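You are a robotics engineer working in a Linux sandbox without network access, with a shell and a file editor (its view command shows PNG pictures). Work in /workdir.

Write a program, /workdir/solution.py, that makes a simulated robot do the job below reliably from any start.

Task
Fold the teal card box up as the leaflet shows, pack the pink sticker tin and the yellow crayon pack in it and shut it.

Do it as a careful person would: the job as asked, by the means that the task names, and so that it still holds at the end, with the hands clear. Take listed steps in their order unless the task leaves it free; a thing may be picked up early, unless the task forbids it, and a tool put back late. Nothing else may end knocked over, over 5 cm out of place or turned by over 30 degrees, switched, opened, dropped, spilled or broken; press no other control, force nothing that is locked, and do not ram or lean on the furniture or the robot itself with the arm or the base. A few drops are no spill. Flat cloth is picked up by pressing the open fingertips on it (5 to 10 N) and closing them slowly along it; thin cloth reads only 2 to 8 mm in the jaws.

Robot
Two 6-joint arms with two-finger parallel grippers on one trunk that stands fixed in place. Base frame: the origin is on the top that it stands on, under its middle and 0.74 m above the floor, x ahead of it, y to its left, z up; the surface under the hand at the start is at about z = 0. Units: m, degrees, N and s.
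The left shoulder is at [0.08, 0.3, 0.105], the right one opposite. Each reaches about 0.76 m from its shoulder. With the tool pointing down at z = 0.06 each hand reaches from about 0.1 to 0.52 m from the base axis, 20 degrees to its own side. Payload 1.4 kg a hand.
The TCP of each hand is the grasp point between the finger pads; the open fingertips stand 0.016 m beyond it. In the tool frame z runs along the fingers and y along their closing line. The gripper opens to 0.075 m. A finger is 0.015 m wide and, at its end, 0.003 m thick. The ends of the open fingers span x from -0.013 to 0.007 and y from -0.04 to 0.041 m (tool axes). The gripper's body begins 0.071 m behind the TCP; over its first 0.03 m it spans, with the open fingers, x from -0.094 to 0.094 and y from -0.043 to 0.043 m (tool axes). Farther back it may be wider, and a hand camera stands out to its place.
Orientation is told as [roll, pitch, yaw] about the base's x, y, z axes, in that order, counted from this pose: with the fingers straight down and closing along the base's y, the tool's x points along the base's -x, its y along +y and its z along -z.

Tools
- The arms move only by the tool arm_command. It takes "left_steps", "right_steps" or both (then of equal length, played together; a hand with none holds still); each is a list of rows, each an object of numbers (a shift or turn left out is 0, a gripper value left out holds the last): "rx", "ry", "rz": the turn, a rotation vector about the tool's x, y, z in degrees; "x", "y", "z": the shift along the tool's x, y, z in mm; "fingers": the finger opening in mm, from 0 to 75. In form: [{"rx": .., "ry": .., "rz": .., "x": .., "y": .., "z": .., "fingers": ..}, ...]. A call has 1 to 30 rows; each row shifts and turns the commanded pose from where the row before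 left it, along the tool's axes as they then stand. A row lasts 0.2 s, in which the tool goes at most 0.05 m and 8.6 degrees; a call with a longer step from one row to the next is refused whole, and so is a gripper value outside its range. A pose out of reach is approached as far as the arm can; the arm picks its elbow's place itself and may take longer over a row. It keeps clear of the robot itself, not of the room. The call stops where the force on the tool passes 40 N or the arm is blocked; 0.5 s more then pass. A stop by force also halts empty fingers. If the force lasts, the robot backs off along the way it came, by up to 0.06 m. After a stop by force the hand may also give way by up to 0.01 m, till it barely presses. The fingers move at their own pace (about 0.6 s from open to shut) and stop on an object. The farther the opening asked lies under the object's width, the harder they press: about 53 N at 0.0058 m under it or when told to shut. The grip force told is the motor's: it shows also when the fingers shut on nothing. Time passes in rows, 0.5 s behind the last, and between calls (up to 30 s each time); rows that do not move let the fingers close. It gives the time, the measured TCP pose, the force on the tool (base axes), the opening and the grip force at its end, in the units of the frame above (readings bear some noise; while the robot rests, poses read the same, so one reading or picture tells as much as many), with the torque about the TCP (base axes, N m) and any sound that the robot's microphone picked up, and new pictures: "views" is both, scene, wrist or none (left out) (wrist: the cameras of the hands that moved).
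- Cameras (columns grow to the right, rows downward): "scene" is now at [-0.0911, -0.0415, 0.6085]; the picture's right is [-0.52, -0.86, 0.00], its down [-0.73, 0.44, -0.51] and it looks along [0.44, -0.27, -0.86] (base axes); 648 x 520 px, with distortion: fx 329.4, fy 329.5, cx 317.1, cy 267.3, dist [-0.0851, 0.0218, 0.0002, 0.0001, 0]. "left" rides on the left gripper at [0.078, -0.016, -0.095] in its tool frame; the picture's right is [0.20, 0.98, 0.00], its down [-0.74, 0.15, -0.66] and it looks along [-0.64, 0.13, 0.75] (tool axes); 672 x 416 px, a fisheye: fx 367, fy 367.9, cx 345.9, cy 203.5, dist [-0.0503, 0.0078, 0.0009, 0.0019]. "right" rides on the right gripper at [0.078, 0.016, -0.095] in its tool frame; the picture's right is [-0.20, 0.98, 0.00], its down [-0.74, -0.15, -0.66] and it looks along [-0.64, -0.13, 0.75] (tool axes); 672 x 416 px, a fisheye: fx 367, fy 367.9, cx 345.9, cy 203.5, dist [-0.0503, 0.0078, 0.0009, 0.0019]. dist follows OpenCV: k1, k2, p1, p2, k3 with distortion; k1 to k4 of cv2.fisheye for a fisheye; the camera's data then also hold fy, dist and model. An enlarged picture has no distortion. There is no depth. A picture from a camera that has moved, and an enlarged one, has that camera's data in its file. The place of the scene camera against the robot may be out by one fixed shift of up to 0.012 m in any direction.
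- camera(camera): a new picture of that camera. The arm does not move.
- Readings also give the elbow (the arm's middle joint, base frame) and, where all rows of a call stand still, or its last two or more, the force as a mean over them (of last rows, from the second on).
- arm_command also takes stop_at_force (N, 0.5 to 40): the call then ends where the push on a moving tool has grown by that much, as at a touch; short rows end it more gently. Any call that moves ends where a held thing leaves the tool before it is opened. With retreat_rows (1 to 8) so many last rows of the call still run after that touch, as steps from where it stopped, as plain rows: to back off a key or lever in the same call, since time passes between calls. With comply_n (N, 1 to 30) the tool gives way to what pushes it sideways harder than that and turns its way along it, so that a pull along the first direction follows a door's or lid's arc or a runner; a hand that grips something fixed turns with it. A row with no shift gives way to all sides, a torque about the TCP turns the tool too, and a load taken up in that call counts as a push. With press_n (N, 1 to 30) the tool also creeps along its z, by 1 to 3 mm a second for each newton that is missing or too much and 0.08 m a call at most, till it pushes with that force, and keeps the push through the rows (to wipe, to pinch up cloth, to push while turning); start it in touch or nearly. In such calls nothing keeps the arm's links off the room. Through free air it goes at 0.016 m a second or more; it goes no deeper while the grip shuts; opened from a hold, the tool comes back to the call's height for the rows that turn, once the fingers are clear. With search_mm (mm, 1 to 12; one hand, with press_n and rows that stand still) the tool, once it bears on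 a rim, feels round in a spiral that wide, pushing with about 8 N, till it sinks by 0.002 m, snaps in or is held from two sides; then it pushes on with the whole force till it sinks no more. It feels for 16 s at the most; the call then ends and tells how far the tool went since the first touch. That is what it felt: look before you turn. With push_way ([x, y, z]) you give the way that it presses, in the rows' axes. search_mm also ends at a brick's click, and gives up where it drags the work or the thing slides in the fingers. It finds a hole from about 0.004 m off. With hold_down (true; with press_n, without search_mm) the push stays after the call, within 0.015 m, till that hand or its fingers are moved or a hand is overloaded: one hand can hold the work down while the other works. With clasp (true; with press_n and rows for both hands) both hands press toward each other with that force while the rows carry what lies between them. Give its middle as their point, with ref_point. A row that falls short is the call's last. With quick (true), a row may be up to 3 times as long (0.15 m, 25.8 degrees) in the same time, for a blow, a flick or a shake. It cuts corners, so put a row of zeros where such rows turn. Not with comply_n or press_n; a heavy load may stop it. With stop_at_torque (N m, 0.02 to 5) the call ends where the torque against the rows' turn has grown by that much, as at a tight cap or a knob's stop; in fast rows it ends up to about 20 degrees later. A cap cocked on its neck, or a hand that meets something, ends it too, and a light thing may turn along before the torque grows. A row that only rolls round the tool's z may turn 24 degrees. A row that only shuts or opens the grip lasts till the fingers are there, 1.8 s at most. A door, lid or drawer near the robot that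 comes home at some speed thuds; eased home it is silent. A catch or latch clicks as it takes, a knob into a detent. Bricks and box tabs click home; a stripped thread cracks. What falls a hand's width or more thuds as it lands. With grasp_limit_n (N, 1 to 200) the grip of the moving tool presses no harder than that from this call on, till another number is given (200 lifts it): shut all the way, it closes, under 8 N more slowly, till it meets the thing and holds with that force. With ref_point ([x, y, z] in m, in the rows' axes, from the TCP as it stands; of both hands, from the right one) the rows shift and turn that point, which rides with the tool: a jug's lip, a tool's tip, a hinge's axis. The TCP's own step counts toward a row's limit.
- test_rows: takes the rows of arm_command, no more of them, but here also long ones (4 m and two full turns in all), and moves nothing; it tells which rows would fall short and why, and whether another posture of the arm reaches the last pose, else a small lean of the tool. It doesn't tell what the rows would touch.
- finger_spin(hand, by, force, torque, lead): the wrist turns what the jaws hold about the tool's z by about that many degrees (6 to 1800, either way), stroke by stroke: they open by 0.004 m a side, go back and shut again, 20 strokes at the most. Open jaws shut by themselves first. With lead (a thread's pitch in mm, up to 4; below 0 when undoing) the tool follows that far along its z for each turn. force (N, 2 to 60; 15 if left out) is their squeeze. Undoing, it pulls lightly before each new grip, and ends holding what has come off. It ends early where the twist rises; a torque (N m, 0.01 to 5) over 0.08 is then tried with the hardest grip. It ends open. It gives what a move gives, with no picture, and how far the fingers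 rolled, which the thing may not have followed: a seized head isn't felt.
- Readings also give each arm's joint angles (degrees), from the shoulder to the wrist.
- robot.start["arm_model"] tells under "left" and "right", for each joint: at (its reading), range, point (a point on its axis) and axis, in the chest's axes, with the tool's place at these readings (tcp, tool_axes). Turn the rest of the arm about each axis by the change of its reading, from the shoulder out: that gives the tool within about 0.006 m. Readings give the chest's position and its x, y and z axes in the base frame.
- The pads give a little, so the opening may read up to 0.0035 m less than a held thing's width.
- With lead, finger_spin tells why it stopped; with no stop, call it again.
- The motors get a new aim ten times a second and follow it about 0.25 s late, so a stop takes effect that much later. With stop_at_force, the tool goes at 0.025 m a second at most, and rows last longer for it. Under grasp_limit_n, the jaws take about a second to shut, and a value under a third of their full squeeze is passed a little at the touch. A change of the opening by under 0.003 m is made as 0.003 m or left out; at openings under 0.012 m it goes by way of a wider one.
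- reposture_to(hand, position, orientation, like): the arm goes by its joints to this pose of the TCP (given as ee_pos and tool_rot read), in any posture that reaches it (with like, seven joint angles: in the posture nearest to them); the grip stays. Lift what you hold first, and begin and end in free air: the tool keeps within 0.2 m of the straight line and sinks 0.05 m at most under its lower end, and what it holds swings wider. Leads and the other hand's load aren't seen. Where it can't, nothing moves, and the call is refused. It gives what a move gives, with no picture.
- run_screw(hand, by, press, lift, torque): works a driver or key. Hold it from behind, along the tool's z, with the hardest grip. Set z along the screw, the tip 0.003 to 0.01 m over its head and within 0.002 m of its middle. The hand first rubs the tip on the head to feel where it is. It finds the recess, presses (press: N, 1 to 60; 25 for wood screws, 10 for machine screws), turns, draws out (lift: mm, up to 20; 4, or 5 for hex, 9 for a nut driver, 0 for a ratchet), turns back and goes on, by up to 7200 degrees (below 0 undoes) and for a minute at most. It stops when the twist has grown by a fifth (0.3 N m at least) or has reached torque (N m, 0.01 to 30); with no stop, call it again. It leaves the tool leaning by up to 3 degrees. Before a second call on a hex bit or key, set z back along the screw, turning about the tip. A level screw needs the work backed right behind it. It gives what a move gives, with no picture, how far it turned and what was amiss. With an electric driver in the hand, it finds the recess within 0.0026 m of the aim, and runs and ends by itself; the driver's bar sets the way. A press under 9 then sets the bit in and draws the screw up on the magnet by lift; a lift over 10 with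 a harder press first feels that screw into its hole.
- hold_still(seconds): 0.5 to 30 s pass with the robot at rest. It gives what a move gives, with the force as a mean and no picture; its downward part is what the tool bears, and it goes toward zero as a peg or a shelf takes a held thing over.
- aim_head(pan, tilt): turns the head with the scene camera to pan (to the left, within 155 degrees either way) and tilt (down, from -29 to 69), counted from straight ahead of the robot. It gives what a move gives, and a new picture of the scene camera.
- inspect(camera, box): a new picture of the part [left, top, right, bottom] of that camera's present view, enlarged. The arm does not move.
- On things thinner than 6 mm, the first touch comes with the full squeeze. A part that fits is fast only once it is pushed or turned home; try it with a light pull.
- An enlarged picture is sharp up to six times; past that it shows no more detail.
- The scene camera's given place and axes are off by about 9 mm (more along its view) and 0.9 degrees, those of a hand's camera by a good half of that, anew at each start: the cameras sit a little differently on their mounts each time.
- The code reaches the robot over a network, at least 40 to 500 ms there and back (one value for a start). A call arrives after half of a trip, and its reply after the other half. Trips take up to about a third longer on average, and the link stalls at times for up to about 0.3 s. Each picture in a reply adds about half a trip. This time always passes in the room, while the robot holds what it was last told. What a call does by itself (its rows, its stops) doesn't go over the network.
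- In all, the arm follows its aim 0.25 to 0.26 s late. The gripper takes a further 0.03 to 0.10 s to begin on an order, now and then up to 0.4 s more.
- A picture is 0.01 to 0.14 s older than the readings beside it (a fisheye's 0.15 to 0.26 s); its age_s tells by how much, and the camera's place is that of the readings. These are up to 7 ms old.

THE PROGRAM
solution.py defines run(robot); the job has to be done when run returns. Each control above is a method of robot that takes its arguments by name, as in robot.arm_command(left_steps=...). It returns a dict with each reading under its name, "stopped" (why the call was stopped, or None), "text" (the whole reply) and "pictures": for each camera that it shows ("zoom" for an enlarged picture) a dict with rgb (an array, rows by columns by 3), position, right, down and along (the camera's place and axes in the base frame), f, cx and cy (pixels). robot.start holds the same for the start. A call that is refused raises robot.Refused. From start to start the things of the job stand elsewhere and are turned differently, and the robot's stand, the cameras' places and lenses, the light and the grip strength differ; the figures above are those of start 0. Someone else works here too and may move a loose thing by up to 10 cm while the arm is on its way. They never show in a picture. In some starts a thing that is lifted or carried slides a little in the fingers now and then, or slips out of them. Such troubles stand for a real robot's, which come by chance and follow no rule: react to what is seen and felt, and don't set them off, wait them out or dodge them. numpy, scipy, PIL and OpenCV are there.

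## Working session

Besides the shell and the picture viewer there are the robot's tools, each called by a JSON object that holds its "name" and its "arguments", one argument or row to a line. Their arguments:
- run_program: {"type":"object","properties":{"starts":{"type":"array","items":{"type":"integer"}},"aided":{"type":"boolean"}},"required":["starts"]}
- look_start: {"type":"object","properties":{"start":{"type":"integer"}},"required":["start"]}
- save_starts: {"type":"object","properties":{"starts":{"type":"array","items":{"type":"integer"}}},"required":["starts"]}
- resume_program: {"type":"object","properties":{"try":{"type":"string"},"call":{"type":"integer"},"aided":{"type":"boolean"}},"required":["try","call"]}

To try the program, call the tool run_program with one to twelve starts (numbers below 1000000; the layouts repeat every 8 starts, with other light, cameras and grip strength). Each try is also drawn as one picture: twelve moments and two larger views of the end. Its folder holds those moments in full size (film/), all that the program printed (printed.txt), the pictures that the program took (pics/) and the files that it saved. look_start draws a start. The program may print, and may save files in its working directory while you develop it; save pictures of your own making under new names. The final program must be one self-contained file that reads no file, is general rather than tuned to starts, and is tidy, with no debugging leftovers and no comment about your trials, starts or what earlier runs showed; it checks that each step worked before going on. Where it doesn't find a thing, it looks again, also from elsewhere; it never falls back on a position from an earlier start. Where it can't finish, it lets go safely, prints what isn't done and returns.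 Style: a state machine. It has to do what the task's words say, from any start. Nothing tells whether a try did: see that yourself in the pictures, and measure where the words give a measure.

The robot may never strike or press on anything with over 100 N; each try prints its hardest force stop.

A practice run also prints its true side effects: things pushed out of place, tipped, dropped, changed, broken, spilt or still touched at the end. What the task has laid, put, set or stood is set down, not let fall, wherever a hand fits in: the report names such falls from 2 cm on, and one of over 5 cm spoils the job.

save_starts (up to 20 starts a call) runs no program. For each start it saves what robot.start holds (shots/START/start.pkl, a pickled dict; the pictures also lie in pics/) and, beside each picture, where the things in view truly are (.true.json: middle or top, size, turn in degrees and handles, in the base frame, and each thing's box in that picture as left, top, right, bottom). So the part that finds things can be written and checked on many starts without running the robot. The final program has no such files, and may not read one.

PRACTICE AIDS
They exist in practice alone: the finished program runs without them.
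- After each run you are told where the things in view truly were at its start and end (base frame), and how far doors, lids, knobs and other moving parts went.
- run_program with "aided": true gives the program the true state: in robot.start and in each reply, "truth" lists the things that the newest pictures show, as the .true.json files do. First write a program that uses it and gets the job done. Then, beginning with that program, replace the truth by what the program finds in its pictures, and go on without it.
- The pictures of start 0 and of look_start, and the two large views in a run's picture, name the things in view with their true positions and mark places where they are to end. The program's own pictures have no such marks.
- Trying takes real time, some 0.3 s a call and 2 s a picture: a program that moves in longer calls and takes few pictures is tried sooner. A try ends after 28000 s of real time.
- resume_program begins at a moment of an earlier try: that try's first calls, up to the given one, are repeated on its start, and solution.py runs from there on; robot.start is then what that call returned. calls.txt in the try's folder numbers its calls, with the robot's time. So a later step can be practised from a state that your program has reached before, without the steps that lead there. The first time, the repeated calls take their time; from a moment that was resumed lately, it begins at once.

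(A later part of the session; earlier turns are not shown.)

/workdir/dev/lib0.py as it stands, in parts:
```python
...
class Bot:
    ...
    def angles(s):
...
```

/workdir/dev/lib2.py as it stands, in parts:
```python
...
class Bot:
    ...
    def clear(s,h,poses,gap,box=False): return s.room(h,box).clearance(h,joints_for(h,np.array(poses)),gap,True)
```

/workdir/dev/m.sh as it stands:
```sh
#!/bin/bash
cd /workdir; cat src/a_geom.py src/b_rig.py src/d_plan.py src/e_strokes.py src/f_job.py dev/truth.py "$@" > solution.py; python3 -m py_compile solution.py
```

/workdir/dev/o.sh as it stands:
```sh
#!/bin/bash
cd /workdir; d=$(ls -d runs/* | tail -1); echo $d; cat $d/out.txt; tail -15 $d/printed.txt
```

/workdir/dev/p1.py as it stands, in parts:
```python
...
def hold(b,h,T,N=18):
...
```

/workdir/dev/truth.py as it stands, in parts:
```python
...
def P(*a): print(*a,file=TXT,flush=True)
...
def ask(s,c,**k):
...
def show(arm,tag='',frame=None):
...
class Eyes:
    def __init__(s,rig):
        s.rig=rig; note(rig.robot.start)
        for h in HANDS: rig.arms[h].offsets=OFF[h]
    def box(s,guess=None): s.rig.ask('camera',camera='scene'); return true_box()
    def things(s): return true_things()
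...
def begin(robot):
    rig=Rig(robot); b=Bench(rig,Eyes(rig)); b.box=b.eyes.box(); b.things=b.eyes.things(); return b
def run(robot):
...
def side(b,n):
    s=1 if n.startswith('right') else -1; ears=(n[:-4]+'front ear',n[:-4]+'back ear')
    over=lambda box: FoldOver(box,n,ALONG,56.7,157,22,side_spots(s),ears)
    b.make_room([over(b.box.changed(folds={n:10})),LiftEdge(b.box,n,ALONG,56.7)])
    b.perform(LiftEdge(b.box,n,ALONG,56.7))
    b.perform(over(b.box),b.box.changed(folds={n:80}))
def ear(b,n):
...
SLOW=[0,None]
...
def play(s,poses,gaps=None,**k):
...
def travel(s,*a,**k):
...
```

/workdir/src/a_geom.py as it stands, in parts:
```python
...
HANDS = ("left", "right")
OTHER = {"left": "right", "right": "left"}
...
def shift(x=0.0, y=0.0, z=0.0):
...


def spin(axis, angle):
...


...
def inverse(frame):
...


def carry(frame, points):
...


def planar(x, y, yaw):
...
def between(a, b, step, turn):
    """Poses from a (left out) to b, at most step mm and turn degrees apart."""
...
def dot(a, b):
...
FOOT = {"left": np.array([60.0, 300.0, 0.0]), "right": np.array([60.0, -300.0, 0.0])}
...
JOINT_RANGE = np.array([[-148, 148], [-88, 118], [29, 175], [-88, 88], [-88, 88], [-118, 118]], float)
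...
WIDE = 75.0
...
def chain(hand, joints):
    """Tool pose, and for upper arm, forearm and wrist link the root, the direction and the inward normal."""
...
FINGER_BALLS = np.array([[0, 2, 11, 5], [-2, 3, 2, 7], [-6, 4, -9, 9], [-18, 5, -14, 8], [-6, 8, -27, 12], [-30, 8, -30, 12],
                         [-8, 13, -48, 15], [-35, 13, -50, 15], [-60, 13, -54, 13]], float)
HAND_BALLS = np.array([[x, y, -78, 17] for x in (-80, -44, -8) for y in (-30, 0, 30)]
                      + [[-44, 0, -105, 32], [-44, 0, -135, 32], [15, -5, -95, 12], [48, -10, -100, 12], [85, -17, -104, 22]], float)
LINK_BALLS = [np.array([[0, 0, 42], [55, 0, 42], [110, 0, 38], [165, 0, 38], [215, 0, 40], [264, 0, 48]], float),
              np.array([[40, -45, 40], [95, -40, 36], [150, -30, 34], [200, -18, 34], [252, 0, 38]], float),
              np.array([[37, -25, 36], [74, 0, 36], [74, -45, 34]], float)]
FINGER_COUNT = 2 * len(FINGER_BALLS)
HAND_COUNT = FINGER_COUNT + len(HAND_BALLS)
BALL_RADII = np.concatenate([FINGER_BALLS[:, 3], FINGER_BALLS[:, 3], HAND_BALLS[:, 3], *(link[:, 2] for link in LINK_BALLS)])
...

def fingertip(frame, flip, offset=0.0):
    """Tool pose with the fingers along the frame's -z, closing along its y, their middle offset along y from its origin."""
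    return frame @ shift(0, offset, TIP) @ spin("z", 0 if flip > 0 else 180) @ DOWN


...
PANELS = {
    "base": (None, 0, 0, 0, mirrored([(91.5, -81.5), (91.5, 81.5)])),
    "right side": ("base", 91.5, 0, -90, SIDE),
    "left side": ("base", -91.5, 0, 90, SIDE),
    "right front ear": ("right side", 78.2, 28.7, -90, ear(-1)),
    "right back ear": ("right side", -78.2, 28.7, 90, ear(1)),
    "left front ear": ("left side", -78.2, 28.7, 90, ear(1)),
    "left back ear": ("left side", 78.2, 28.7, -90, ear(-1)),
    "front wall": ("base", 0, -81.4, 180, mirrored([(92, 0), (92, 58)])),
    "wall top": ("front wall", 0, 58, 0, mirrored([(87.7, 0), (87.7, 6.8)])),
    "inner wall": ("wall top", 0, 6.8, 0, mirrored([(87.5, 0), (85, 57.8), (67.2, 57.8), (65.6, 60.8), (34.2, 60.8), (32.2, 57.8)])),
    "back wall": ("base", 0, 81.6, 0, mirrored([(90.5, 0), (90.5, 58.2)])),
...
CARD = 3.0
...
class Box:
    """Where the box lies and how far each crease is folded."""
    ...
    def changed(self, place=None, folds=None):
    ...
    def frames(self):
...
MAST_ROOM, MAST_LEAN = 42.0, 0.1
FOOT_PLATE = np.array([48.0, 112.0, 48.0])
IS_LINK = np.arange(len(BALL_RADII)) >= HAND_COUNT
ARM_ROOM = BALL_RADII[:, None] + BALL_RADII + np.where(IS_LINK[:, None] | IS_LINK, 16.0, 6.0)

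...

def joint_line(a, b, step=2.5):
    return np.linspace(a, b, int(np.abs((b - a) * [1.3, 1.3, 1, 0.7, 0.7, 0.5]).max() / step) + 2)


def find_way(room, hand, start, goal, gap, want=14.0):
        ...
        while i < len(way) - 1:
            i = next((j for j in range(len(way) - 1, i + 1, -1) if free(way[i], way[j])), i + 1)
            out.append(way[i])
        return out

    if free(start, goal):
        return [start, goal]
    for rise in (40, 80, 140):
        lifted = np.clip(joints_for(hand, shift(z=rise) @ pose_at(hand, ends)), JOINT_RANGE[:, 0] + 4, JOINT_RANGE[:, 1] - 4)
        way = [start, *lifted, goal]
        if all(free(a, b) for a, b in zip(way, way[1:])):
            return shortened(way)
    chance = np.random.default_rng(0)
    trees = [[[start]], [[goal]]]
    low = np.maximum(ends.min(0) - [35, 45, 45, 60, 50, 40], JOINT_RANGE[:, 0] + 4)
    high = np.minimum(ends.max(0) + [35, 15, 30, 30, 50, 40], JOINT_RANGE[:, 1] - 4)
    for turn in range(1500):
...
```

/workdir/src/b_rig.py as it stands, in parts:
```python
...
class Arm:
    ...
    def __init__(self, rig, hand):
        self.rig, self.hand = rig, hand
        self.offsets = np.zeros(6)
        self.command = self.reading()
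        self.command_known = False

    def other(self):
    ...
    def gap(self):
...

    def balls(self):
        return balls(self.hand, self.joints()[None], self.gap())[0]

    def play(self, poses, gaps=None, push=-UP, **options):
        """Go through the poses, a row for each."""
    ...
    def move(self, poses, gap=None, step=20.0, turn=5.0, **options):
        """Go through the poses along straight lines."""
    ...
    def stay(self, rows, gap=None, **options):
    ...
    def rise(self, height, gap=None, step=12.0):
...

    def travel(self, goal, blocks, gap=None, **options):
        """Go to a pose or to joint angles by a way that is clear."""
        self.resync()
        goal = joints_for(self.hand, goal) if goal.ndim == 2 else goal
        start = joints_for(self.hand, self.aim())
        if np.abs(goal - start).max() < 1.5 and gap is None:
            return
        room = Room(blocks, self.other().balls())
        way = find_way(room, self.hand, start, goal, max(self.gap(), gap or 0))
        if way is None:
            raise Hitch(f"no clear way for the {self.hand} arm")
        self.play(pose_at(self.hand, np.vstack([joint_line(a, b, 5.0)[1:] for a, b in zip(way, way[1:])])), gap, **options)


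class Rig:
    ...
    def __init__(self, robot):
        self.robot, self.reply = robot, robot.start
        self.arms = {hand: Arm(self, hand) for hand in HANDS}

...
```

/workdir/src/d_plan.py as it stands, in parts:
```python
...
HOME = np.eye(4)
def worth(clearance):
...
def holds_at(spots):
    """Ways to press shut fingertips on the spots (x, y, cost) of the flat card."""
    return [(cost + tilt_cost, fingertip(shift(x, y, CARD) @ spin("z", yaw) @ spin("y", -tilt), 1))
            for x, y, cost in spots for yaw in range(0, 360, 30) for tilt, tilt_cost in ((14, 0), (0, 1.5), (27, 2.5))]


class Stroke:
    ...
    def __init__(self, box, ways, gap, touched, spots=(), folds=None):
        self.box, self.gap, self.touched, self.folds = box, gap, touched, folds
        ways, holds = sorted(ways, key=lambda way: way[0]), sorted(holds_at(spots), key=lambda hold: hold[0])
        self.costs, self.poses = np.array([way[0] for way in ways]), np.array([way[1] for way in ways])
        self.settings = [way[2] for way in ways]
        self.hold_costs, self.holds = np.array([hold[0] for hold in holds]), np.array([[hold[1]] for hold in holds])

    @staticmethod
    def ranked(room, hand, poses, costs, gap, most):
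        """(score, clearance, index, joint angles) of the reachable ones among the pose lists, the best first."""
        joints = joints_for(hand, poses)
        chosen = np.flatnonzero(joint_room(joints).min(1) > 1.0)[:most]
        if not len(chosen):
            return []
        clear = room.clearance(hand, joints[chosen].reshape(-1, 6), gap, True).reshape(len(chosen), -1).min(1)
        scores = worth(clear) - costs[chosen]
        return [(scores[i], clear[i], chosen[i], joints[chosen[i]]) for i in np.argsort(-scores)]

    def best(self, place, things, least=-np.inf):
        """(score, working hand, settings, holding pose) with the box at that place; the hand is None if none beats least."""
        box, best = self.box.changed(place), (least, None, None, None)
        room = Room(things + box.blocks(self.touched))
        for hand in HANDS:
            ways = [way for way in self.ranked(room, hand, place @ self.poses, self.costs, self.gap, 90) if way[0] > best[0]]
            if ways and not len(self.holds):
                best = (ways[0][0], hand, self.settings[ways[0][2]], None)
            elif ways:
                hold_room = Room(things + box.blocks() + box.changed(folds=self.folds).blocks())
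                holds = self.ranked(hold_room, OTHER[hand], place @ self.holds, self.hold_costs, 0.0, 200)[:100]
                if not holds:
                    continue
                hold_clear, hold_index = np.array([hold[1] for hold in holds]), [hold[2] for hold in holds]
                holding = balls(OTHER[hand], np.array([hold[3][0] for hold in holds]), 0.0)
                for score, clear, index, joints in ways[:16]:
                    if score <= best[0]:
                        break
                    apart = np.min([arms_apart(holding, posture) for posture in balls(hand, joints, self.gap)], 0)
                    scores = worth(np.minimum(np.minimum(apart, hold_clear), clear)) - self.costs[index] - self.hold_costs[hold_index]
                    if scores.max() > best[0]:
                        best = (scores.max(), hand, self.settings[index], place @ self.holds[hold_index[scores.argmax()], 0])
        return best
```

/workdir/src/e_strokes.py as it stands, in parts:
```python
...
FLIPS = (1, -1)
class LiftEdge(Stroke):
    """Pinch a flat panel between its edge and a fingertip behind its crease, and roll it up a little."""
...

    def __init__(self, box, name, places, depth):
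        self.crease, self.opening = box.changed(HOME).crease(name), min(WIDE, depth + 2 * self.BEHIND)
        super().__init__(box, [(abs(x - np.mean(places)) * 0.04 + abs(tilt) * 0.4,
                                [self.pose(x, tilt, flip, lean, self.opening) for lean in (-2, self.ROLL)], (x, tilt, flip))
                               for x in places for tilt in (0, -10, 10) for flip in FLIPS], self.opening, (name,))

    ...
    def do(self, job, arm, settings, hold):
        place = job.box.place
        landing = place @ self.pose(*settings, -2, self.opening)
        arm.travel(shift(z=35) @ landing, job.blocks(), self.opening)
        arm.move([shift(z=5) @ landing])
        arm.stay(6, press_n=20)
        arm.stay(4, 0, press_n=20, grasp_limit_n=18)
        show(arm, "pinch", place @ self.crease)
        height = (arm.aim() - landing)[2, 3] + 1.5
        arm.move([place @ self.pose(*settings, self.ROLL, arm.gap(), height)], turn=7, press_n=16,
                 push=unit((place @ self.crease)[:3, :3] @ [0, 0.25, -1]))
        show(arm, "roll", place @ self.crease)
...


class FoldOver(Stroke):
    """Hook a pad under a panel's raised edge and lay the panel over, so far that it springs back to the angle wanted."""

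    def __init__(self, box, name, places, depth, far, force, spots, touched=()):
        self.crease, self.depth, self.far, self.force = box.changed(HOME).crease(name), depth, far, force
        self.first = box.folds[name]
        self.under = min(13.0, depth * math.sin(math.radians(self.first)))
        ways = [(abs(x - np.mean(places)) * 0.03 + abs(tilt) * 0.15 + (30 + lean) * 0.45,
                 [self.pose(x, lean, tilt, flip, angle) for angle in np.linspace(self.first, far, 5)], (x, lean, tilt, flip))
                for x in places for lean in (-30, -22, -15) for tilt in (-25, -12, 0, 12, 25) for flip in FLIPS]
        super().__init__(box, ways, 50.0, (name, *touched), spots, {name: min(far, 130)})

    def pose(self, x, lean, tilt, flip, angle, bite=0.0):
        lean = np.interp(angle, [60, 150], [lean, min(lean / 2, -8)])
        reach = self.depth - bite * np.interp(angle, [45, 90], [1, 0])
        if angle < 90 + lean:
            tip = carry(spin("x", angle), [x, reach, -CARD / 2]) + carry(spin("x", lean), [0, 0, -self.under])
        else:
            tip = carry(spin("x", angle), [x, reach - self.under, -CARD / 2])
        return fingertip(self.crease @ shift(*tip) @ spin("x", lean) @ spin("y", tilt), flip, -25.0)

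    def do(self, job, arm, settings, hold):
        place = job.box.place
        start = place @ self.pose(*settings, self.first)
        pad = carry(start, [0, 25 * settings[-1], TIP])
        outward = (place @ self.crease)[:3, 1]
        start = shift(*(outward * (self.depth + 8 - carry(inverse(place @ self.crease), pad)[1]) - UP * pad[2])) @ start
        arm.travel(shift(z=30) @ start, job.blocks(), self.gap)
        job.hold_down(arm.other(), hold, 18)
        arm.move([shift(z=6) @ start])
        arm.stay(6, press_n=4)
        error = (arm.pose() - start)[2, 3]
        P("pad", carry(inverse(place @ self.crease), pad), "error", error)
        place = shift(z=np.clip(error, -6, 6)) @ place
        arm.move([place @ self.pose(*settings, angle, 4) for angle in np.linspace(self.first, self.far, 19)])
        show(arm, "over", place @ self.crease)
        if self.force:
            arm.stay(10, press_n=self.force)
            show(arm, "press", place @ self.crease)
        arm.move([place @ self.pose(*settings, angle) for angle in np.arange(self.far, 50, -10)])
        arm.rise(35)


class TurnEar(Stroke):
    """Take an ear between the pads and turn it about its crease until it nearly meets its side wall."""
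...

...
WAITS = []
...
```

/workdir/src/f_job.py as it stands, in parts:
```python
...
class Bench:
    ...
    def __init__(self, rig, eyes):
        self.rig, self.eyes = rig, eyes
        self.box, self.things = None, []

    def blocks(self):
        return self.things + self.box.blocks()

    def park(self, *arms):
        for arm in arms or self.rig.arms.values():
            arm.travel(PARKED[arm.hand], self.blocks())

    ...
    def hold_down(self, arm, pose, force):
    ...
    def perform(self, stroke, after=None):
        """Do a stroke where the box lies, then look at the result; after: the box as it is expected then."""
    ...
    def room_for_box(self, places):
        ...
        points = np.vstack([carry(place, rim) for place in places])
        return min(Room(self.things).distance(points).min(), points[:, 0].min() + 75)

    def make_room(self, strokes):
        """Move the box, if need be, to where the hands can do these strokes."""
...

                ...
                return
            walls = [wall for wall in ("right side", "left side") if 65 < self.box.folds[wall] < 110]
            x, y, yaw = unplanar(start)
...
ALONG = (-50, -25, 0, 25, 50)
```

View /workdir/runs/025_start6/film.png

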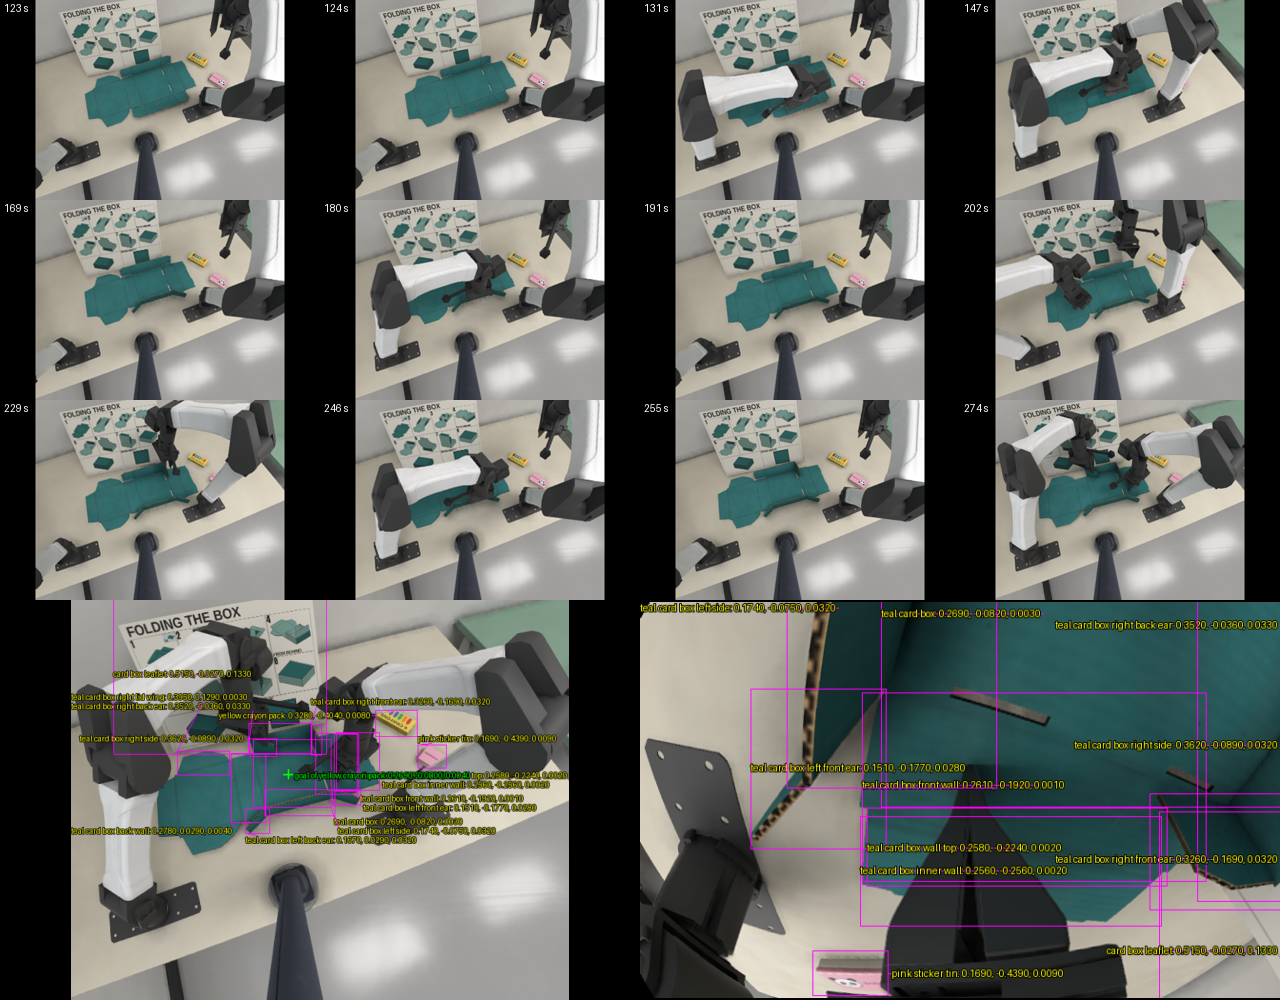

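```bash
cd /workdir; python3 - <<'EOF'
p='/workdir/src/a_geom.py'; s=open(p).read()
a=s.index('ARM_ROOM ='); b=s.index('def joint_line')
s=s[:a]+'''ARM_ROOM = BALL_RADII[:, None] + BALL_RADII + np.where(IS_LINK[:, None] | IS_LINK, 20.0, 6.0)


def arms_apart(mine, theirs):
    """Least distance between each of a stack of one arm's covers and one cover of the other arm."""
    square = dot(mine, mine)[..., None] + dot(theirs, theirs)[:, None] - 2 * mine @ theirs.transpose(0, 2, 1)
    return (np.sqrt(np.maximum(square, 0)) - ARM_ROOM).min((1, 2, 3))


class Room:
    """What an arm keeps clear of: blocks (frame, half sizes), the table, the robot's body and the other arm."""

    def __init__(self, blocks, offsets, other=None):
        self.blocks, self.offsets, self.other = blocks, offsets, other
        self.frames = np.array([inverse(frame)[:3] for frame, _ in blocks]).reshape(-1, 3, 4)
        self.halves = np.array([half for _, half in blocks]).reshape(-1, 3)

    def including(self, blocks, other=None):
        return Room(self.blocks + blocks, self.offsets, other)

    def distance(self, points):
        if not len(self.frames):
            return np.full(points.shape[:-1], np.inf)
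        local = (points @ self.frames[:, :, :3].reshape(-1, 3).T).reshape(*points.shape[:-1], -1, 3) + self.frames[:, :, 3]
        outside = np.abs(local) - self.halves
        return (np.linalg.norm(np.maximum(outside, 0), axis=-1) + np.minimum(outside.max(-1), 0)).min(-1)

    def covers(self, hand, joints, gap):
        """For each row of joint angles, the arm's balls as they lie and as the robot, which guards itself, reads them."""
        joints = np.atleast_2d(joints)
        return np.stack([balls(hand, joints, gap), balls(hand, joints - self.offsets[hand], gap)], 1)

    def joint_room(self, hand, joints):
        return np.minimum(joint_room(joints) + 1, joint_room(joints - self.offsets[hand]))

    def clearance(self, hand, joints, gap, touching=False):
        """Least distance for each row of joint angles; with touching, the fingers may meet the table."""
        covers = self.covers(hand, joints, gap)
        true, read = covers[:, 0], covers[:, 1]
        height = true[..., 2] + np.where(np.arange(len(BALL_RADII)) < FINGER_COUNT, 100.0 * touching, 0.0)
        mast = np.hypot(read[..., 0] + MAST_LEAN * read[..., 2], read[..., 1]) - MAST_ROOM
        distance = np.minimum(np.minimum(height, mast), self.distance(true))
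        grip = read[:, :HAND_COUNT]
        own = np.linalg.norm(grip[:, :, None] - read[:, None, HAND_COUNT:HAND_COUNT + 5], axis=-1).min(-1) - 66
        foot = np.linalg.norm(np.maximum(np.abs(grip - FOOT[hand]) - FOOT_PLATE, 0), axis=-1)
        distance[:, :HAND_COUNT] = np.minimum(distance[:, :HAND_COUNT], np.minimum(own, foot))
        least = np.minimum((distance - BALL_RADII).min(1), 4 * self.joint_room(hand, joints))
        return least if self.other is None else np.minimum(least, arms_apart(covers, self.other))


'''+s[b:]
s=s.replace("JOINT_RANGE[:, 0] + 4, JOINT_RANGE[:, 1] - 4)","JOINT_RANGE[:, 0] + 7, JOINT_RANGE[:, 1] - 7)")
open(p,'w').write(s)

p='/workdir/src/b_rig.py'; s=open(p).read()
s=s.replace('''    def balls(self):
        return balls(self.hand, self.joints()[None], self.gap())[0]

''','')
s=s.replace("        self.offsets = np.zeros(6)\n","        self.offsets = rig.offsets[hand]\n")
s=s.replace("def travel(self, goal, blocks, gap=None","def travel(self, goal, room, gap=None")
s=s.replace("        room = Room(blocks, self.other().balls())\n","        other = self.other()\n        room = room.including([], room.covers(other.hand, other.joints(), other.gap())[0])\n")
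s=s.replace("        self.arms = {hand: Arm","        self.offsets = {hand: np.zeros(6) for hand in HANDS}\n        self.arms = {hand: Arm")
open(p,'w').write(s)

p='/workdir/src/d_plan.py'; s=open(p).read()
s=s.replace("joint_room(joints).min(1) > 1.0","room.joint_room(hand, joints).min(1) > 0.5")
s=s.replace("def best(self, place, things, least","def best(self, place, around, least")
s=s.replace("room = Room(things + box.blocks(self.touched))","room = around.including(box.blocks(self.touched))")
s=s.replace("hold_room = Room(things + box.blocks() + box.changed(folds=self.folds).blocks())","hold_room = around.including(box.blocks() + box.changed(folds=self.folds).blocks(set(PANELS) - set(self.touched)))")
s=s.replace("holding = balls(OTHER[hand], np.array","holding = room.covers(OTHER[hand], np.array")
s=s.replace("for posture in balls(hand, joints, self.gap)]","for posture in room.covers(hand, joints, self.gap)]")
open(p,'w').write(s)

p='/workdir/src/f_job.py'; s=open(p).read()
s=s.replace('''        self.box, self.things = None, []

    def blocks(self):
        return self.things + self.box.blocks()
''','''        self.box, self.around = None, Room([], rig.offsets)

    def room(self):
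        return self.around.including(self.box.blocks())
''').replace("self.blocks()","self.room()").replace("Room(self.things)","self.around").replace("self.things","self.around")
open(p,'w').write(s)

p='/workdir/src/e_strokes.py'; s=open(p).read()
s=s.replace("job.blocks()","job.room()")
a=s.index('class FoldOver'); b=s.index('class TurnEar')
s=s[:a]+'''class FoldOver(Stroke):
    """Hook a pad under a panel's raised edge and lay the panel over, farther than it is to stay, since it springs back.

    shape: for the panel and those that rise with it, the creases' angles at a few stations of the stroke.
    """

    def __init__(self, box, name, places, depth, shape, force, spots, touched=()):
        self.home, self.depth, self.force = box.changed(HOME), depth, force
        self.root = self.home.changed(folds=dict.fromkeys(shape, 0)).frames()[name]
        stations = np.array([[box.folds[panel], *angles] for panel, angles in shape.items()])
        self.angles = np.linspace(stations[:, 0].sum(), stations[:, -1].sum(), 21)
        folds = [{panel: np.interp(angle, stations.sum(0), row) for panel, row in zip(shape, stations)} for angle in self.angles]
        self.frames = [inverse(self.root) @ self.home.changed(folds=fold).frames()[name] for fold in folds]
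        self.under = min(13.0, carry(self.frames[0], [0, depth, 0])[2])
        ways = [(abs(x - np.mean(places)) * 0.03 + abs(tilt) * 0.15 + (30 + lean) * 0.45,
                 [self.pose(x, lean, tilt, flip, i) for i in range(0, 21, 5)], (x, lean, tilt, flip))
                for x in places for lean in (-30, -22, -15) for tilt in (-25, -12, 0, 12, 25) for flip in FLIPS]
        super().__init__(box, ways, 36.0, (*shape, *touched), spots, folds[15])

    def pad(self, x, lean, i, bite=0.0):
        """Where the outer fingertip is at the stroke's i-th step."""
        reach = self.depth - bite * np.interp(self.angles[i], [45, 90], [1, 0])
        if self.angles[i] < 90 + lean:
            return carry(self.frames[i], [x, reach, -CARD / 2]) + carry(spin("x", lean), [0, 0, -self.under])
        return carry(self.frames[i], [x, reach - 13, -CARD / 2])

    def pose(self, x, lean, tilt, flip, i, bite=0.0):
        lean = np.interp(self.angles[i], [60, 150], [lean, min(lean / 2, -8)])
        return fingertip(self.root @ shift(*self.pad(x, lean, i, bite)) @ spin("x", lean) @ spin("y", tilt), flip, -18.0)

    def do(self, job, arm, settings, hold):
        place, root = job.box.place, job.box.place @ self.root
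        landing = np.array([settings[0], carry(self.frames[0], [0, self.depth + 8, 0])[1], -CARD / 2])
        start = shift(*root[:3, :3] @ (landing - self.pad(*settings[:2], 0))) @ place @ self.pose(*settings, 0)
        arm.travel(shift(z=30) @ start, job.room(), self.gap)
        job.hold_down(arm.other(), hold, 18)
        arm.move([shift(z=6) @ start])
        arm.stay(6, press_n=4)
        P("error", (arm.pose() - start)[2, 3])
        place = shift(z=np.clip((arm.pose() - start)[2, 3], -6, 6)) @ place
        arm.move([place @ self.pose(*settings, i, 4) for i in range(21)])
        show(arm, "over", root)
        if self.force:
            arm.stay(10, press_n=self.force)
            show(arm, "press", root)
        for wait in WAITS:
            job.rig.ask("hold_still", seconds=wait)
        arm.move([place @ self.pose(*settings, i) for i in range(20, 0, -1) if self.angles[i] > 50])
        arm.rise(35)


class RollInnerWall(Stroke):
    """Lead the inner wall over the ears with one finger while the other backs the front wall, and squeeze it home."""
    CHAIN = ("front wall", "wall top", "inner wall")

    def __init__(self, box, spots):
        self.first = carry(box.changed(HOME).frames()["inner wall"], [0, 44, -CARD / 2])[1:]
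        ways = [(abs(x) * 0.05 + abs(tilt) * 0.2, [pose for pose, _ in self.path(x, tilt, flip)[:-1:2]], (x, tilt, flip))
                for x in (-20, 0, 20) for tilt in (-12, 0, 12) for flip in FLIPS]
        super().__init__(box, ways, 50.0, (*self.CHAIN, "left front ear", "right front ear"), spots,
                         dict(zip(self.CHAIN, (90, 40, 40))))

    def path(self, x, tilt, flip):
        """Poses and openings, from stations of the inner fingertip: along the box, height, lean, opening."""
        stations = [(self.first[0] - 26, self.first[1] - 4, 20, 40), (self.first[0] + 12, self.first[1] + 8, 20, 60),
                    (-62, 92, 20, WIDE), (-44, 78, 20, WIDE), (-36, 63, 20, 70), (-36, 58, 18, 49)]
        for down in np.radians([15, 30, 45, 60, 75, 90]):
            v, z = -74.6 + 39 * math.cos(down) + 1.5 * math.sin(down), 59.5 - 39 * math.sin(down) + 1.5 * math.cos(down)
            lean = 18 * (1 - down / 1.3).clip(0)
            stations.append((v, z, lean, (v + 82.5) / math.cos(math.radians(lean))))
        return [(fingertip(shift(x, v, z) @ spin("x", lean) @ spin("y", tilt), flip, -gap / 2), gap) for v, z, lean, gap in stations]

    def do(self, job, arm, settings, hold):
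        path = [(job.box.place @ pose, gap) for pose, gap in self.path(*settings)]
        arm.travel(shift(z=35) @ path[0][0], job.room(), path[0][1])
        job.hold_down(arm.other(), hold, 18)
        arm.move([path[0][0]])
        poses, gaps = [], []
        for (a, gap_a), (b, gap_b) in zip(path, path[1:]):
            steps = between(a, b, 7, 4)
            poses += steps
            gaps += list(np.linspace(gap_a, gap_b, len(steps) + 1)[1:])
        arm.play(poses, gaps)
        show(arm, "down")
        arm.stay(3, 0, grasp_limit_n=30)
        show(arm, "squeezed")
        arm.stay(2, 30, grasp_limit_n=200)
        show(arm, "open")
        arm.rise(55)


'''+s[b:]
open(p,'w').write(s)

p='/workdir/dev/truth.py'; s=open(p).read()
s=s.replace("rig.arms[h].offsets=OFF[h]","rig.offsets[h][:]=OFF[h]").replace("b.things=b.eyes.things()","b.around=Room(b.eyes.things(),rig.offsets)")
s=s.replace("FoldOver(box,n,ALONG,56.7,157,22,","FoldOver(box,n,ALONG,56.7,{n:[152]},12,")
s+='''
BASE_SPOTS=[(u,v,c) for u in(-45,-20,0,20,45) for v,c in((20,0),(40,0),(55,1))]
def front(b,stage=0):
    over=lambda box: FoldOver(box,'inner wall',(-20,0,20),57.8,{'front wall':[88,90],'wall top':[10,42],'inner wall':[14,42]},0,BASE_SPOTS)
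    if stage<1:
        b.make_room([over(b.box.changed(folds={'inner wall':10})),LiftEdge(b.box,'inner wall',(-20,0,20),57.8)])
        b.perform(LiftEdge(b.box,'inner wall',(-20,0,20),57.8))
    if stage<2: b.perform(over(b.box),b.box.changed(folds={'front wall':43,'wall top':17,'inner wall':17}))
    b.make_room([RollInnerWall(b.box,BASE_SPOTS)])
    b.perform(RollInnerWall(b.box,BASE_SPOTS),b.box.changed(folds={'front wall':90,'wall top':90,'inner wall':90}))
'''
open(p,'w').write(s)
EOF
cat > /tmp/x.py <<'EOF'
def main(b):
    WAITS.append(20)
    ear(b,'right back ear'); WAITS.clear()
    ear(b,'left front ear'); ear(b,'left back ear')
    SLOW[0]=3; front(b)
EOF
dev/m.sh /tmp/x.py; cat > /tmp/c.py <<'EOF'
src=''.join(open('/workdir/src/'+f).read() for f in('a_geom.py','b_rig.py','d_plan.py','e_strokes.py','f_job.py')); exec(src)
import time
np.set_printoptions(precision=1,suppress=True,linewidth=170)
def leaf(x,y,a): return [(planar(x,y,a)@shift(0,-96,0)@spin('x',-22)@shift(0,60,143),np.array([210,60,143.]))]
OFF={'left':np.array([1.52,0.82,0.05,2.93,0.81,1.5]),'right':np.array([0.27,0.7,-0.1,0.26,-1.92,-1.97])}
th=Room(leaf(515,-27,-98),OFF)
B=Box(HOME,{'right side':80,'left side':83,'right front ear':82,'left front ear':82,'left back ear':82,'right back ear':82})
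BASE_SPOTS=[(u,v,c) for u in(-45,-20,0,20,45) for v,c in((20,0),(40,0),(55,1))]
S={'lift':LiftEdge(B,'inner wall',(-20,0,20),57.8),'over':FoldOver(B.changed(folds={'inner wall':10}),'inner wall',(-20,0,20),57.8,{'front wall':[88,90],'wall top':[10,42],'inner wall':[14,42]},0,BASE_SPOTS),
'roll':RollInnerWall(B.changed(folds={'front wall':43,'wall top':17,'inner wall':17}),BASE_SPOTS)}
for T,g in S['roll'].path(0,0,1): print(carry(T,[0,-g/2,16])[1:],carry(T,[0,g/2,16])[1:],round(g))
print([carry(S['over'].pose(0,-30,0,1,i),[0,18,16])[1:] for i in range(0,21,2)])
for n,s in S.items():
    t=time.time(); print(n)
    for yaw in(-30,0,30):
        print(' yaw',yaw,*[' '.join('%4.0f%s'%(lambda r:(max(r[0],-99),(r[1] or '-')[0]))(s.best(planar(x,y,yaw),th,-99)) for y in(200,100,0,-100))+' |' for x in(170,210,250,290)])
    print(time.time()-t)
EOF
python3 /tmp/c.py
```

```text
[-202.2   71.8] [-164.6   85.5] 40
[-183.   77.] [-126.6   97.5] 60
[-132.5   66.3] [-62.  92.] 75
[-114.5   52.3] [-44.  78.] 75
[-101.8   39.1] [-36.  63.] 70
[-82.6  42.9] [-36.  58.] 49
[-82.5  39.1] [-36.5  50.9] 47
[-82.5  33.2] [-40.1  41.3] 43
[-82.5  28.4] [-46.  33.] 37
[-82.5  24.7] [-53.8  26.5] 29
[-82.5  22.2] [-63.1  22.2] 19
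[-82.5  20.5] [-73.1  20.5] 9
[array([-198.4,    1.4]), array([-191.6,   33.2]), array([-176.7,   62. ]), array([-154.7,   85.8]), array([-129.,   99.]), array([-101.8,  107.8]), array([-73.3, 109. ]), array([-56.9, 103.7]), array([-45.7,  94.9]), array([-37.4,  83.7]), array([-32.5,  70.7])]
lift
 yaw -30  -66l  -50r  -49l  -99- |  -38l  -47r  -38l  -99- |  -38l  -47r  -38r  -61r |  -38l  -38l  -38l  -38r |
 yaw 0  -47l  -38l  -38r  -99- |  -38l  -38l  -38l  -63r |  -38l  -38l  -38r  -49r |  -38l  -38l  -38r  -38r |
 yaw 30  -38r  -38r  -38r  -49r |  -38l  -38l  -38r  -49r |  -38r  -38r  -38r  -38r |  -38l  -38r  -97r  -39r |
0.1151890754699707
over
 yaw -30  -76r  -47r  -78r  -99- |  -22r  -23r  -65r  -99- |  -32r  -35r  -47r  -99- |  -34r    1r  -47r  -14r |
 yaw 0    8r    1r  -81r  -99- |    8r    7r  -20r  -63r |    7r  -23r  -99-  -99- |    7r  -41r  -53r  -99- |
 yaw 30  -42r  -86r  -84r  -89r |  -27r  -89r  -53r  -96r |  -35r  -92r  -56r  -70r |  -40r  -68r  -92r  -70r |
16.178355932235718
roll
 yaw -30  -39r    6r  -19r  -99- |    7r   11r    8r  -99- |   12r   17r   15r  -64r |   13r   15r   15r   13r |
 yaw 0    7r   14r    9r  -99- |    8r   12r    8r  -32r |   14r    9r    8r    9r |    6r   12r    8r    8r |
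 yaw 30  -20r   13r   13r   13r |  -20r   11r   13r   13r |  -19r   10r    4r   10r |  -19r  -20r  -56r    4r |
8.248700618743896
```

```bash
cd /workdir; python3 - <<'EOF'
p='/workdir/src/d_plan.py'; s=open(p).read()
a=s.index("                hold_clear, hold_index"); b=s.index("        return best")
s=s[:a]+'''                hold_clear, hold_index = np.array([hold[1] for hold in holds]), np.array([hold[2] for hold in holds])
                holding = room.covers(OTHER[hand], np.array([hold[3][0] for hold in holds]), 0.0).astype(np.float32)
                for score, clear, index, joints in ways[:24]:
                    if score <= best[0]:
                        break
                    least_clear, costs = np.minimum(hold_clear, clear), self.costs[index] + self.hold_costs[hold_index]
                    for cover in room.covers(hand, joints[::-1], self.gap).astype(np.float32):
                        hopeful = worth(least_clear) - costs > best[0]
                        if hopeful.any():
                            least_clear[hopeful] = np.minimum(least_clear[hopeful], arms_apart(holding[hopeful], cover))
                    scores = worth(least_clear) - costs
                    if scores.max() > best[0]:
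                        best = (scores.max(), hand, self.settings[index], place @ self.holds[hold_index[scores.argmax()], 0])
'''+s[b:]
s=s.replace('''    return [(cost + tilt_cost, fingertip(shift(x, y, CARD) @ spin("z", yaw) @ spin("y", -tilt), 1))
            for x, y, cost in spots for yaw in range(0, 360, 30) for tilt, tilt_cost in ((14, 0), (0, 1.5), (27, 2.5))]''',
'''    slants = ((14, 0, 0), (0, 0, 1.5), (27, 0, 2.5), (14, 16, 2), (14, -16, 2))
    return [(cost + extra, fingertip(shift(x, y, CARD) @ spin("z", yaw) @ spin("x", lean) @ spin("y", -tilt), 1))
            for x, y, cost in spots for yaw in range(0, 360, 30) for tilt, lean, extra in slants]''')
s=s.replace('''        self.hold_costs, self.holds = np.array([hold[0] for hold in holds]), np.array([[hold[1]] for hold in holds])
''','''        self.hold_costs, self.holds = np.array([hold[0] for hold in holds]), np.array([[hold[1]] for hold in holds])
        if holds:
            self.keep_likely_holds()

    def keep_likely_holds(self):
        """Weed out the holds that are in the way of the box or of the working hand, wherever the box lies."""
        home = self.box.changed(HOME)
        room = Room(home.blocks() + home.changed(folds=self.folds).blocks(), None)
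        holding = hand_balls(self.holds[:, 0], 0.0, 0)
        clear = (room.distance(holding) - BALL_RADII[:HAND_COUNT]).min(1)
        working = hand_balls(self.poses[:2], self.gap, 0)[:, :, FINGER_COUNT:-3].mean(0).reshape(-1, 3)
        apart = np.linalg.norm(holding[:, FINGER_COUNT:, None] - working, axis=-1).min((1, 2))
        scores = worth(clear) - self.hold_costs + 0.1 * np.minimum(apart, 130)
        kept = np.argsort(-scores)[:260]
        self.hold_costs, self.holds, self.hold_clear = self.hold_costs[kept], self.holds[kept], clear[kept]
''')
s=s.replace("self.hold_costs, 0.0, 200)[:100]","self.hold_costs, 0.0, 130)")
s=s.replace(", self.hold_clear = self.hold_costs[kept], self.holds[kept], clear[kept]"," = self.hold_costs[kept], self.holds[kept]")
open(p,'w').write(s)
p='/workdir/src/a_geom.py'; s=open(p).read()
a=s.index('def balls('); b=s.index('def fingertip')
s=s[:a]+'''def hand_balls(poses, gap, camera_side):
    finger = FINGER_BALLS[:, :3] + [0, gap / 2, 0]
    local = np.vstack([finger, finger * [1, -1, 1], HAND_BALLS[:, :3] * np.where(HAND_BALLS[:, :1] > 0, [1, camera_side, 1], 1)])
    return local @ poses[..., :3, :3].swapaxes(-1, -2) + poses[..., None, :3, 3]


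def balls(hand, joints, gap):
    """Centres of the balls that cover an arm, for a stack of joint angles."""
    pose, links = chain(hand, joints)
    return np.concatenate([hand_balls(pose, gap, 1 if hand == "left" else -1)]
                          + [link[:, :1] + cover[:, :2] @ link[:, 1:] for link, cover in zip(links, LINK_BALLS)], 1)


'''+s[b:]
s=s.replace("ARM_ROOM = BALL_RADII[:, None] + BALL_RADII + np.where(IS_LINK[:, None] | IS_LINK, 20.0, 6.0)","ARM_ROOM = (BALL_RADII[:, None] + BALL_RADII + np.where(IS_LINK[:, None] | IS_LINK, 20.0, 6.0)).astype(np.float32)")
open(p,'w').write(s)
EOF
sed -i "s/'wall top':\[10,42\],'inner wall':\[14,42\]/'wall top':[10,30],'inner wall':[14,32]/" /tmp/c.py dev/truth.py; sed -i "s/'wall top':17,'inner wall':17/'wall top':9,'inner wall':10/" /tmp/c.py dev/truth.py; sed -i '/^for T,g in/d;/^print(\[carry/d' /tmp/c.py
cat >> /tmp/c.py <<'EOF'
for n,s in S.items():
    R=Room(s.box.blocks(s.touched),None); D=R.distance(hand_balls(s.poses,s.gap,0))-BALL_RADII[:HAND_COUNT]
    for i in np.argsort(-D.min((1,2)))[:4]: print(n,s.settings[i],D[i].min().round(1),np.unravel_index(D[i].argmin(),D[i].shape))
EOF
python3 /tmp/c.py
```

```text
lift
 yaw -30  -66l  -50r  -49l  -99- |  -38l  -47r  -38l  -99- |  -38l  -47r  -38r  -61r |  -38l  -38l  -38l  -38r |
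 yaw 0  -47l  -38l  -38r  -99- |  -38l  -38l  -38l  -63r |  -38l  -38l  -38r  -49r |  -38l  -38l  -38r  -38r |
 yaw 30  -38r  -38r  -38r  -49r |  -38l  -38l  -38r  -49r |  -38r  -38r  -38r  -38r |  -38l  -38r  -97r  -39r |
0.13247203826904297
over
 yaw -30  -72r    7r  -79r  -99- |    5r    9r    3r  -99- |    9r   13r    6r  -99- |    9r   13r    8r  -24r |
 yaw 0    8r   11r    2r  -99- |   13r   14r    4r  -50r |   14r   12r    5r    2r |   13r    5r    5r    5r |
 yaw 30  -57r  -44r   -2r    7r |    5r  -12r  -51r  -11r |    5r   -8r  -50r  -72r |    0r  -42r  -68r  -17r |
2.282545328140259
roll
 yaw -30  -84r    6r  -80r  -99- |   10r   12r  -56r  -99- |   12r   17r   12r  -99- |   13r   15r   15r    1r |
 yaw 0    7r   14r   13r  -99- |   11r   13r   13r  -34r |   12r   12r   13r   13r |    9r   12r   13r   13r |
 yaw 30    3r   14r   14r   13r |    5r   14r   14r   14r |    9r   11r    8r   14r |    8r  -28r  -94r    8r |
0.9314279556274414
lift (20, 10, -1) 0.9 (np.int64(1), np.int64(6))
lift (-20, 10, 1) -0.6 (np.int64(1), np.int64(17))
lift (20, -10, -1) -0.8 (np.int64(1), np.int64(8))
lift (-20, -10, 1) -1.2 (np.int64(1), np.int64(17))
over (0, -15, 0, 1) 59.4 (np.int64(3), np.int64(0))
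over (0, -15, 0, -1) 59.0 (np.int64(4), np.int64(12))
over (0, -22, 0, 1) 58.8 (np.int64(4), np.int64(3))
over (0, -15, -12, 1) 58.7 (np.int64(3), np.int64(0))
roll (-20, 0, 1) 53.9 (np.int64(5), np.int64(20))
roll (20, 0, -1) 52.0 (np.int64(5), np.int64(18))
roll (-20, -12, 1) 48.2 (np.int64(5), np.int64(31))
roll (20, 12, -1) 47.6 (np.int64(5), np.int64(31))
```

```bash
cd /workdir; python3 - <<'EOF'
p='/workdir/src/e_strokes.py'; s=open(p).read()
s=s.replace("def __init__(self, box, name, places, depth):\n        self.crease, self.opening","def __init__(self, box, name, places, depth, touched=()):\n        self.crease, self.opening").replace("for flip in FLIPS], self.opening, (name,))","for flip in FLIPS], self.opening, (name, *touched))")
open(p,'w').write(s)
p='/workdir/dev/truth.py'; s=open(p).read()
s=s.replace("LiftEdge(b.box,'inner wall',(-20,0,20),57.8)","LiftEdge(b.box,'inner wall',(-20,0,20),57.8,('left front ear','right front ear'))")
open(p,'w').write(s)
EOF
dev/m.sh /tmp/x.py
```

```text
(no output)
```

{"name": "resume_program", "arguments": {
  "try": "025_start6",
  "call": 140,
  "aided": true
}}

```text
start 6: the program ran to its end; ended at 335 s after 28 calls; force stops 0; side effects: none; picture: runs/026_start6/film.png
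truly, at the start (base frame, m): teal card box middle [0.214, -0.122, 0.002], turned 1.0 degrees; pink sticker tin middle [0.169, -0.439, 0.009], turned 30.0 degrees; teal card box inside top [0.214, -0.12, 0.003], turned 1.0 degrees; yellow crayon pack middle [0.328, -0.404, 0.008], turned 32.0 degrees; teal card box right lid wing middle [0.321, 0.099, 0.002], turned to 0.0 degrees (shut 90.0, open 0.0); teal card box lid flap middle [0.211, 0.196, 0.002], turned to 0.0 degrees (shut 90.0, open 0.0); teal card box lid middle [0.212, 0.095, 0.002], turned to 0.0 degrees (shut 90.0, open 0.0); teal card box right back ear middle [0.334, -0.013, 0.002], turned to 0.0 degrees (shut 90.0, open 0.0); card box leaflet middle [0.515, -0.027, 0.133], turned -98.0 degrees; teal card box left lid wing middle [0.102, 0.097, 0.002], turned to 0.0 degrees (shut 90.0, open 0.0); teal card box back wall middle [0.213, -0.011, 0.002], turned to -0.0 degrees (shut 90.0, open 0.0); teal card box inner wall middle [0.216, -0.297, 0.002], turned to -0.0 degrees (shut 90.0, open 0.0); teal card box wall top middle [0.216, -0.265, 0.002], turned to -0.0 degrees (shut 90.0, open 0.0); teal card box left front ear middle [0.095, -0.231, 0.002], turned to -0.0 degrees (shut 90.0, open 0.0); teal card box right side middle [0.335, -0.12, 0.002], turned to -0.0 degrees (shut 90.0, open 0.0); teal card box front wall middle [0.215, -0.232, 0.002], turned to -0.0 degrees (shut 90.0, open 0.0)
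truly, at the end (base frame, m): teal card box middle [0.23, -0.158, 0.002], turned 25.0 degrees; pink sticker tin middle [0.169, -0.439, 0.009], turned 30.0 degrees; teal card box inside top [0.229, -0.156, 0.003], turned 25.0 degrees; yellow crayon pack middle [0.328, -0.404, 0.008], turned 32.0 degrees; teal card box left front ear middle [0.174, -0.298, 0.028], turned to -31.4 degrees (shut 90.0, open 0.0); teal card box inner wall middle [0.304, -0.316, 0.002], turned to 0.6 degrees (shut 90.0, open 0.0); teal card box wall top middle [0.29, -0.287, 0.002], turned to -0.1 degrees (shut 90.0, open 0.0); teal card box front wall middle [0.277, -0.258, 0.002], turned to 0.0 degrees (shut 90.0, open 0.0); teal card box right front ear middle [0.326, -0.204, 0.035], turned to 81.6 degrees (shut 90.0, open 0.0); teal card box left side middle [0.144, -0.198, 0.031], turned to 82.9 degrees (shut 90.0, open 0.0); teal card box right side middle [0.317, -0.117, 0.03], turned to 80.8 degrees (shut 90.0, open 0.0); teal card box lid flap middle [0.097, 0.13, 0.002], turned to 0.0 degrees (shut 90.0, open 0.0); teal card box left back ear middle [0.087, -0.11, 0.029], turned to -31.4 degrees (shut 90.0, open 0.0); teal card box right lid wing middle [0.237, 0.088, 0.002], turned to 0.3 degrees (shut 90.0, open 0.0); teal card box right back ear middle [0.257, -0.056, 0.035], turned to 84.0 degrees (shut 90.0, open 0.0); teal card box back wall middle [0.183, -0.057, 0.002], turned to -0.2 degrees (shut 90.0, open 0.0)
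truly, parts that move: teal card box right lid wing turns from 90 (shut) to 0 (open) degrees: 0 at the start, 0 to 0.3 on the way, 0.3 at the end; teal card box lid flap turns from 90 (shut) to 0 (open) degrees: 0 at the start, 0 to 0 on the way, 0 at the end; teal card box lid turns from 90 (shut) to 0 (open) degrees: 0 at the start, -0.5 to 0.5 on the way, -0 at the end; teal card box right back ear turns from 90 (shut) to 0 (open) degrees: 0 at the start, -3.9 to 157.4 on the way, 84 at the end; teal card box left lid wing turns from 90 (shut) to 0 (open) degrees: 0 at the start, 0 to 0.2 on the way, 0.2 at the end; teal card box back wall turns from 90 (shut) to 0 (open) degrees: -0 at the start, -1.7 to 0.4 on the way, -0.2 at the end; teal card box inner wall turns from 90 (shut) to 0 (open) degrees: -0 at the start, -0 to 0.7 on the way, 0.6 at the end; teal card box wall top turns from 90 (shut) to 0 (open) degrees: -0 at the start, -0.4 to 0.2 on the way, -0.1 at the end
```

```bash
cd /workdir; dev/o.sh | sed 's/lag.*F \[/F [/'
```

```text
runs/026_start6
-- TurnEar 15.8 left (6, -1) [  50. -170.    3.] call 1
hold r tip [  48.1 -169.5    2. ] F [-0.5 -0.3 11.2] gap 0.0 box 268 -81 -4 0 lfe=-32 rfe=82 ls=83 rs=80 lbe=-32 rbe=-4
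gripped l tip [ 93.3 122.   37.6] F [-1.3  0.8  0.8] gap 2.0 box 269 -81 -4 0 lfe=-32 rfe=82 ls=83 rs=79 lbe=-32
round l tip [71.9 44.4 42.3] F [-2.5  7.7  6.9] gap 2.0 box 269 -81 -4 2 lfe=-31 fw=2 rfe=82 ls=84 rs=87 lbe=-32 rbe=157 bw=-2
back l tip [48.6 85.5 40.8] F [ 1.6 -0.6  6.3] gap 2.0 box 270 -81 -4 0 lfe=-31 rfe=82 ls=83 rs=86 lbe=-31 rbe=85
SET l tip [-62.3 480.2 237.8] F [0.8 0.2 1.7] gap 24.1 box 270 -81 -4 0 lfe=-31 rfe=82 ls=83 rs=81 lbe=-31 rbe=84
MOVE to [ 230. -161.   26.] -70.90790592573578
-- Carry 18.2 right   call 19
gripped r tip [96.9 -1.7 33.1] F [-0.2 -0.1  0.2] gap 2.4 box 269 -80 -4 0 lfe=-31 rfe=82 ls=83 rs=81 lbe=-31 rbe=84
SET r tip [ -95.  -227.2  238.3] F [ 1.1 -1.2  0.2] gap 36.4 box 230 -158 25 0 lfe=-31 rfe=82 ls=83 rs=81 lbe=-31 rbe=84
-- TurnEar -12.0 None None  call 28
Traceback (most recent call last):
  File "solution.py", line 909, in run
    try: main(begin(robot))
         ~~~~^^^^^^^^^^^^^^
  File "solution.py", line 946, in main
    ear(b,'left front ear'); ear(b,'left back ear')
    ~~~^^^^^^^^^^^^^^^^^^^^
  File "solution.py", line 918, in ear
    b.make_room([TurnEar(b.box,n,ANYWHERE)]); b.perform(TurnEar(b.box,n,ANYWHERE),b.box.changed(folds={n:90}))
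                                              ~~~~~~~~~^^^^^^^^^^^^^^^^^^^^^^^^^^^^^^^^^^^^^^^^^^^^^^^^^^^^^^^
  File "solution.py", line 797, in perform
    raise Hitch("no hand can reach")
<run_path>.Hitch: no hand can reach
```

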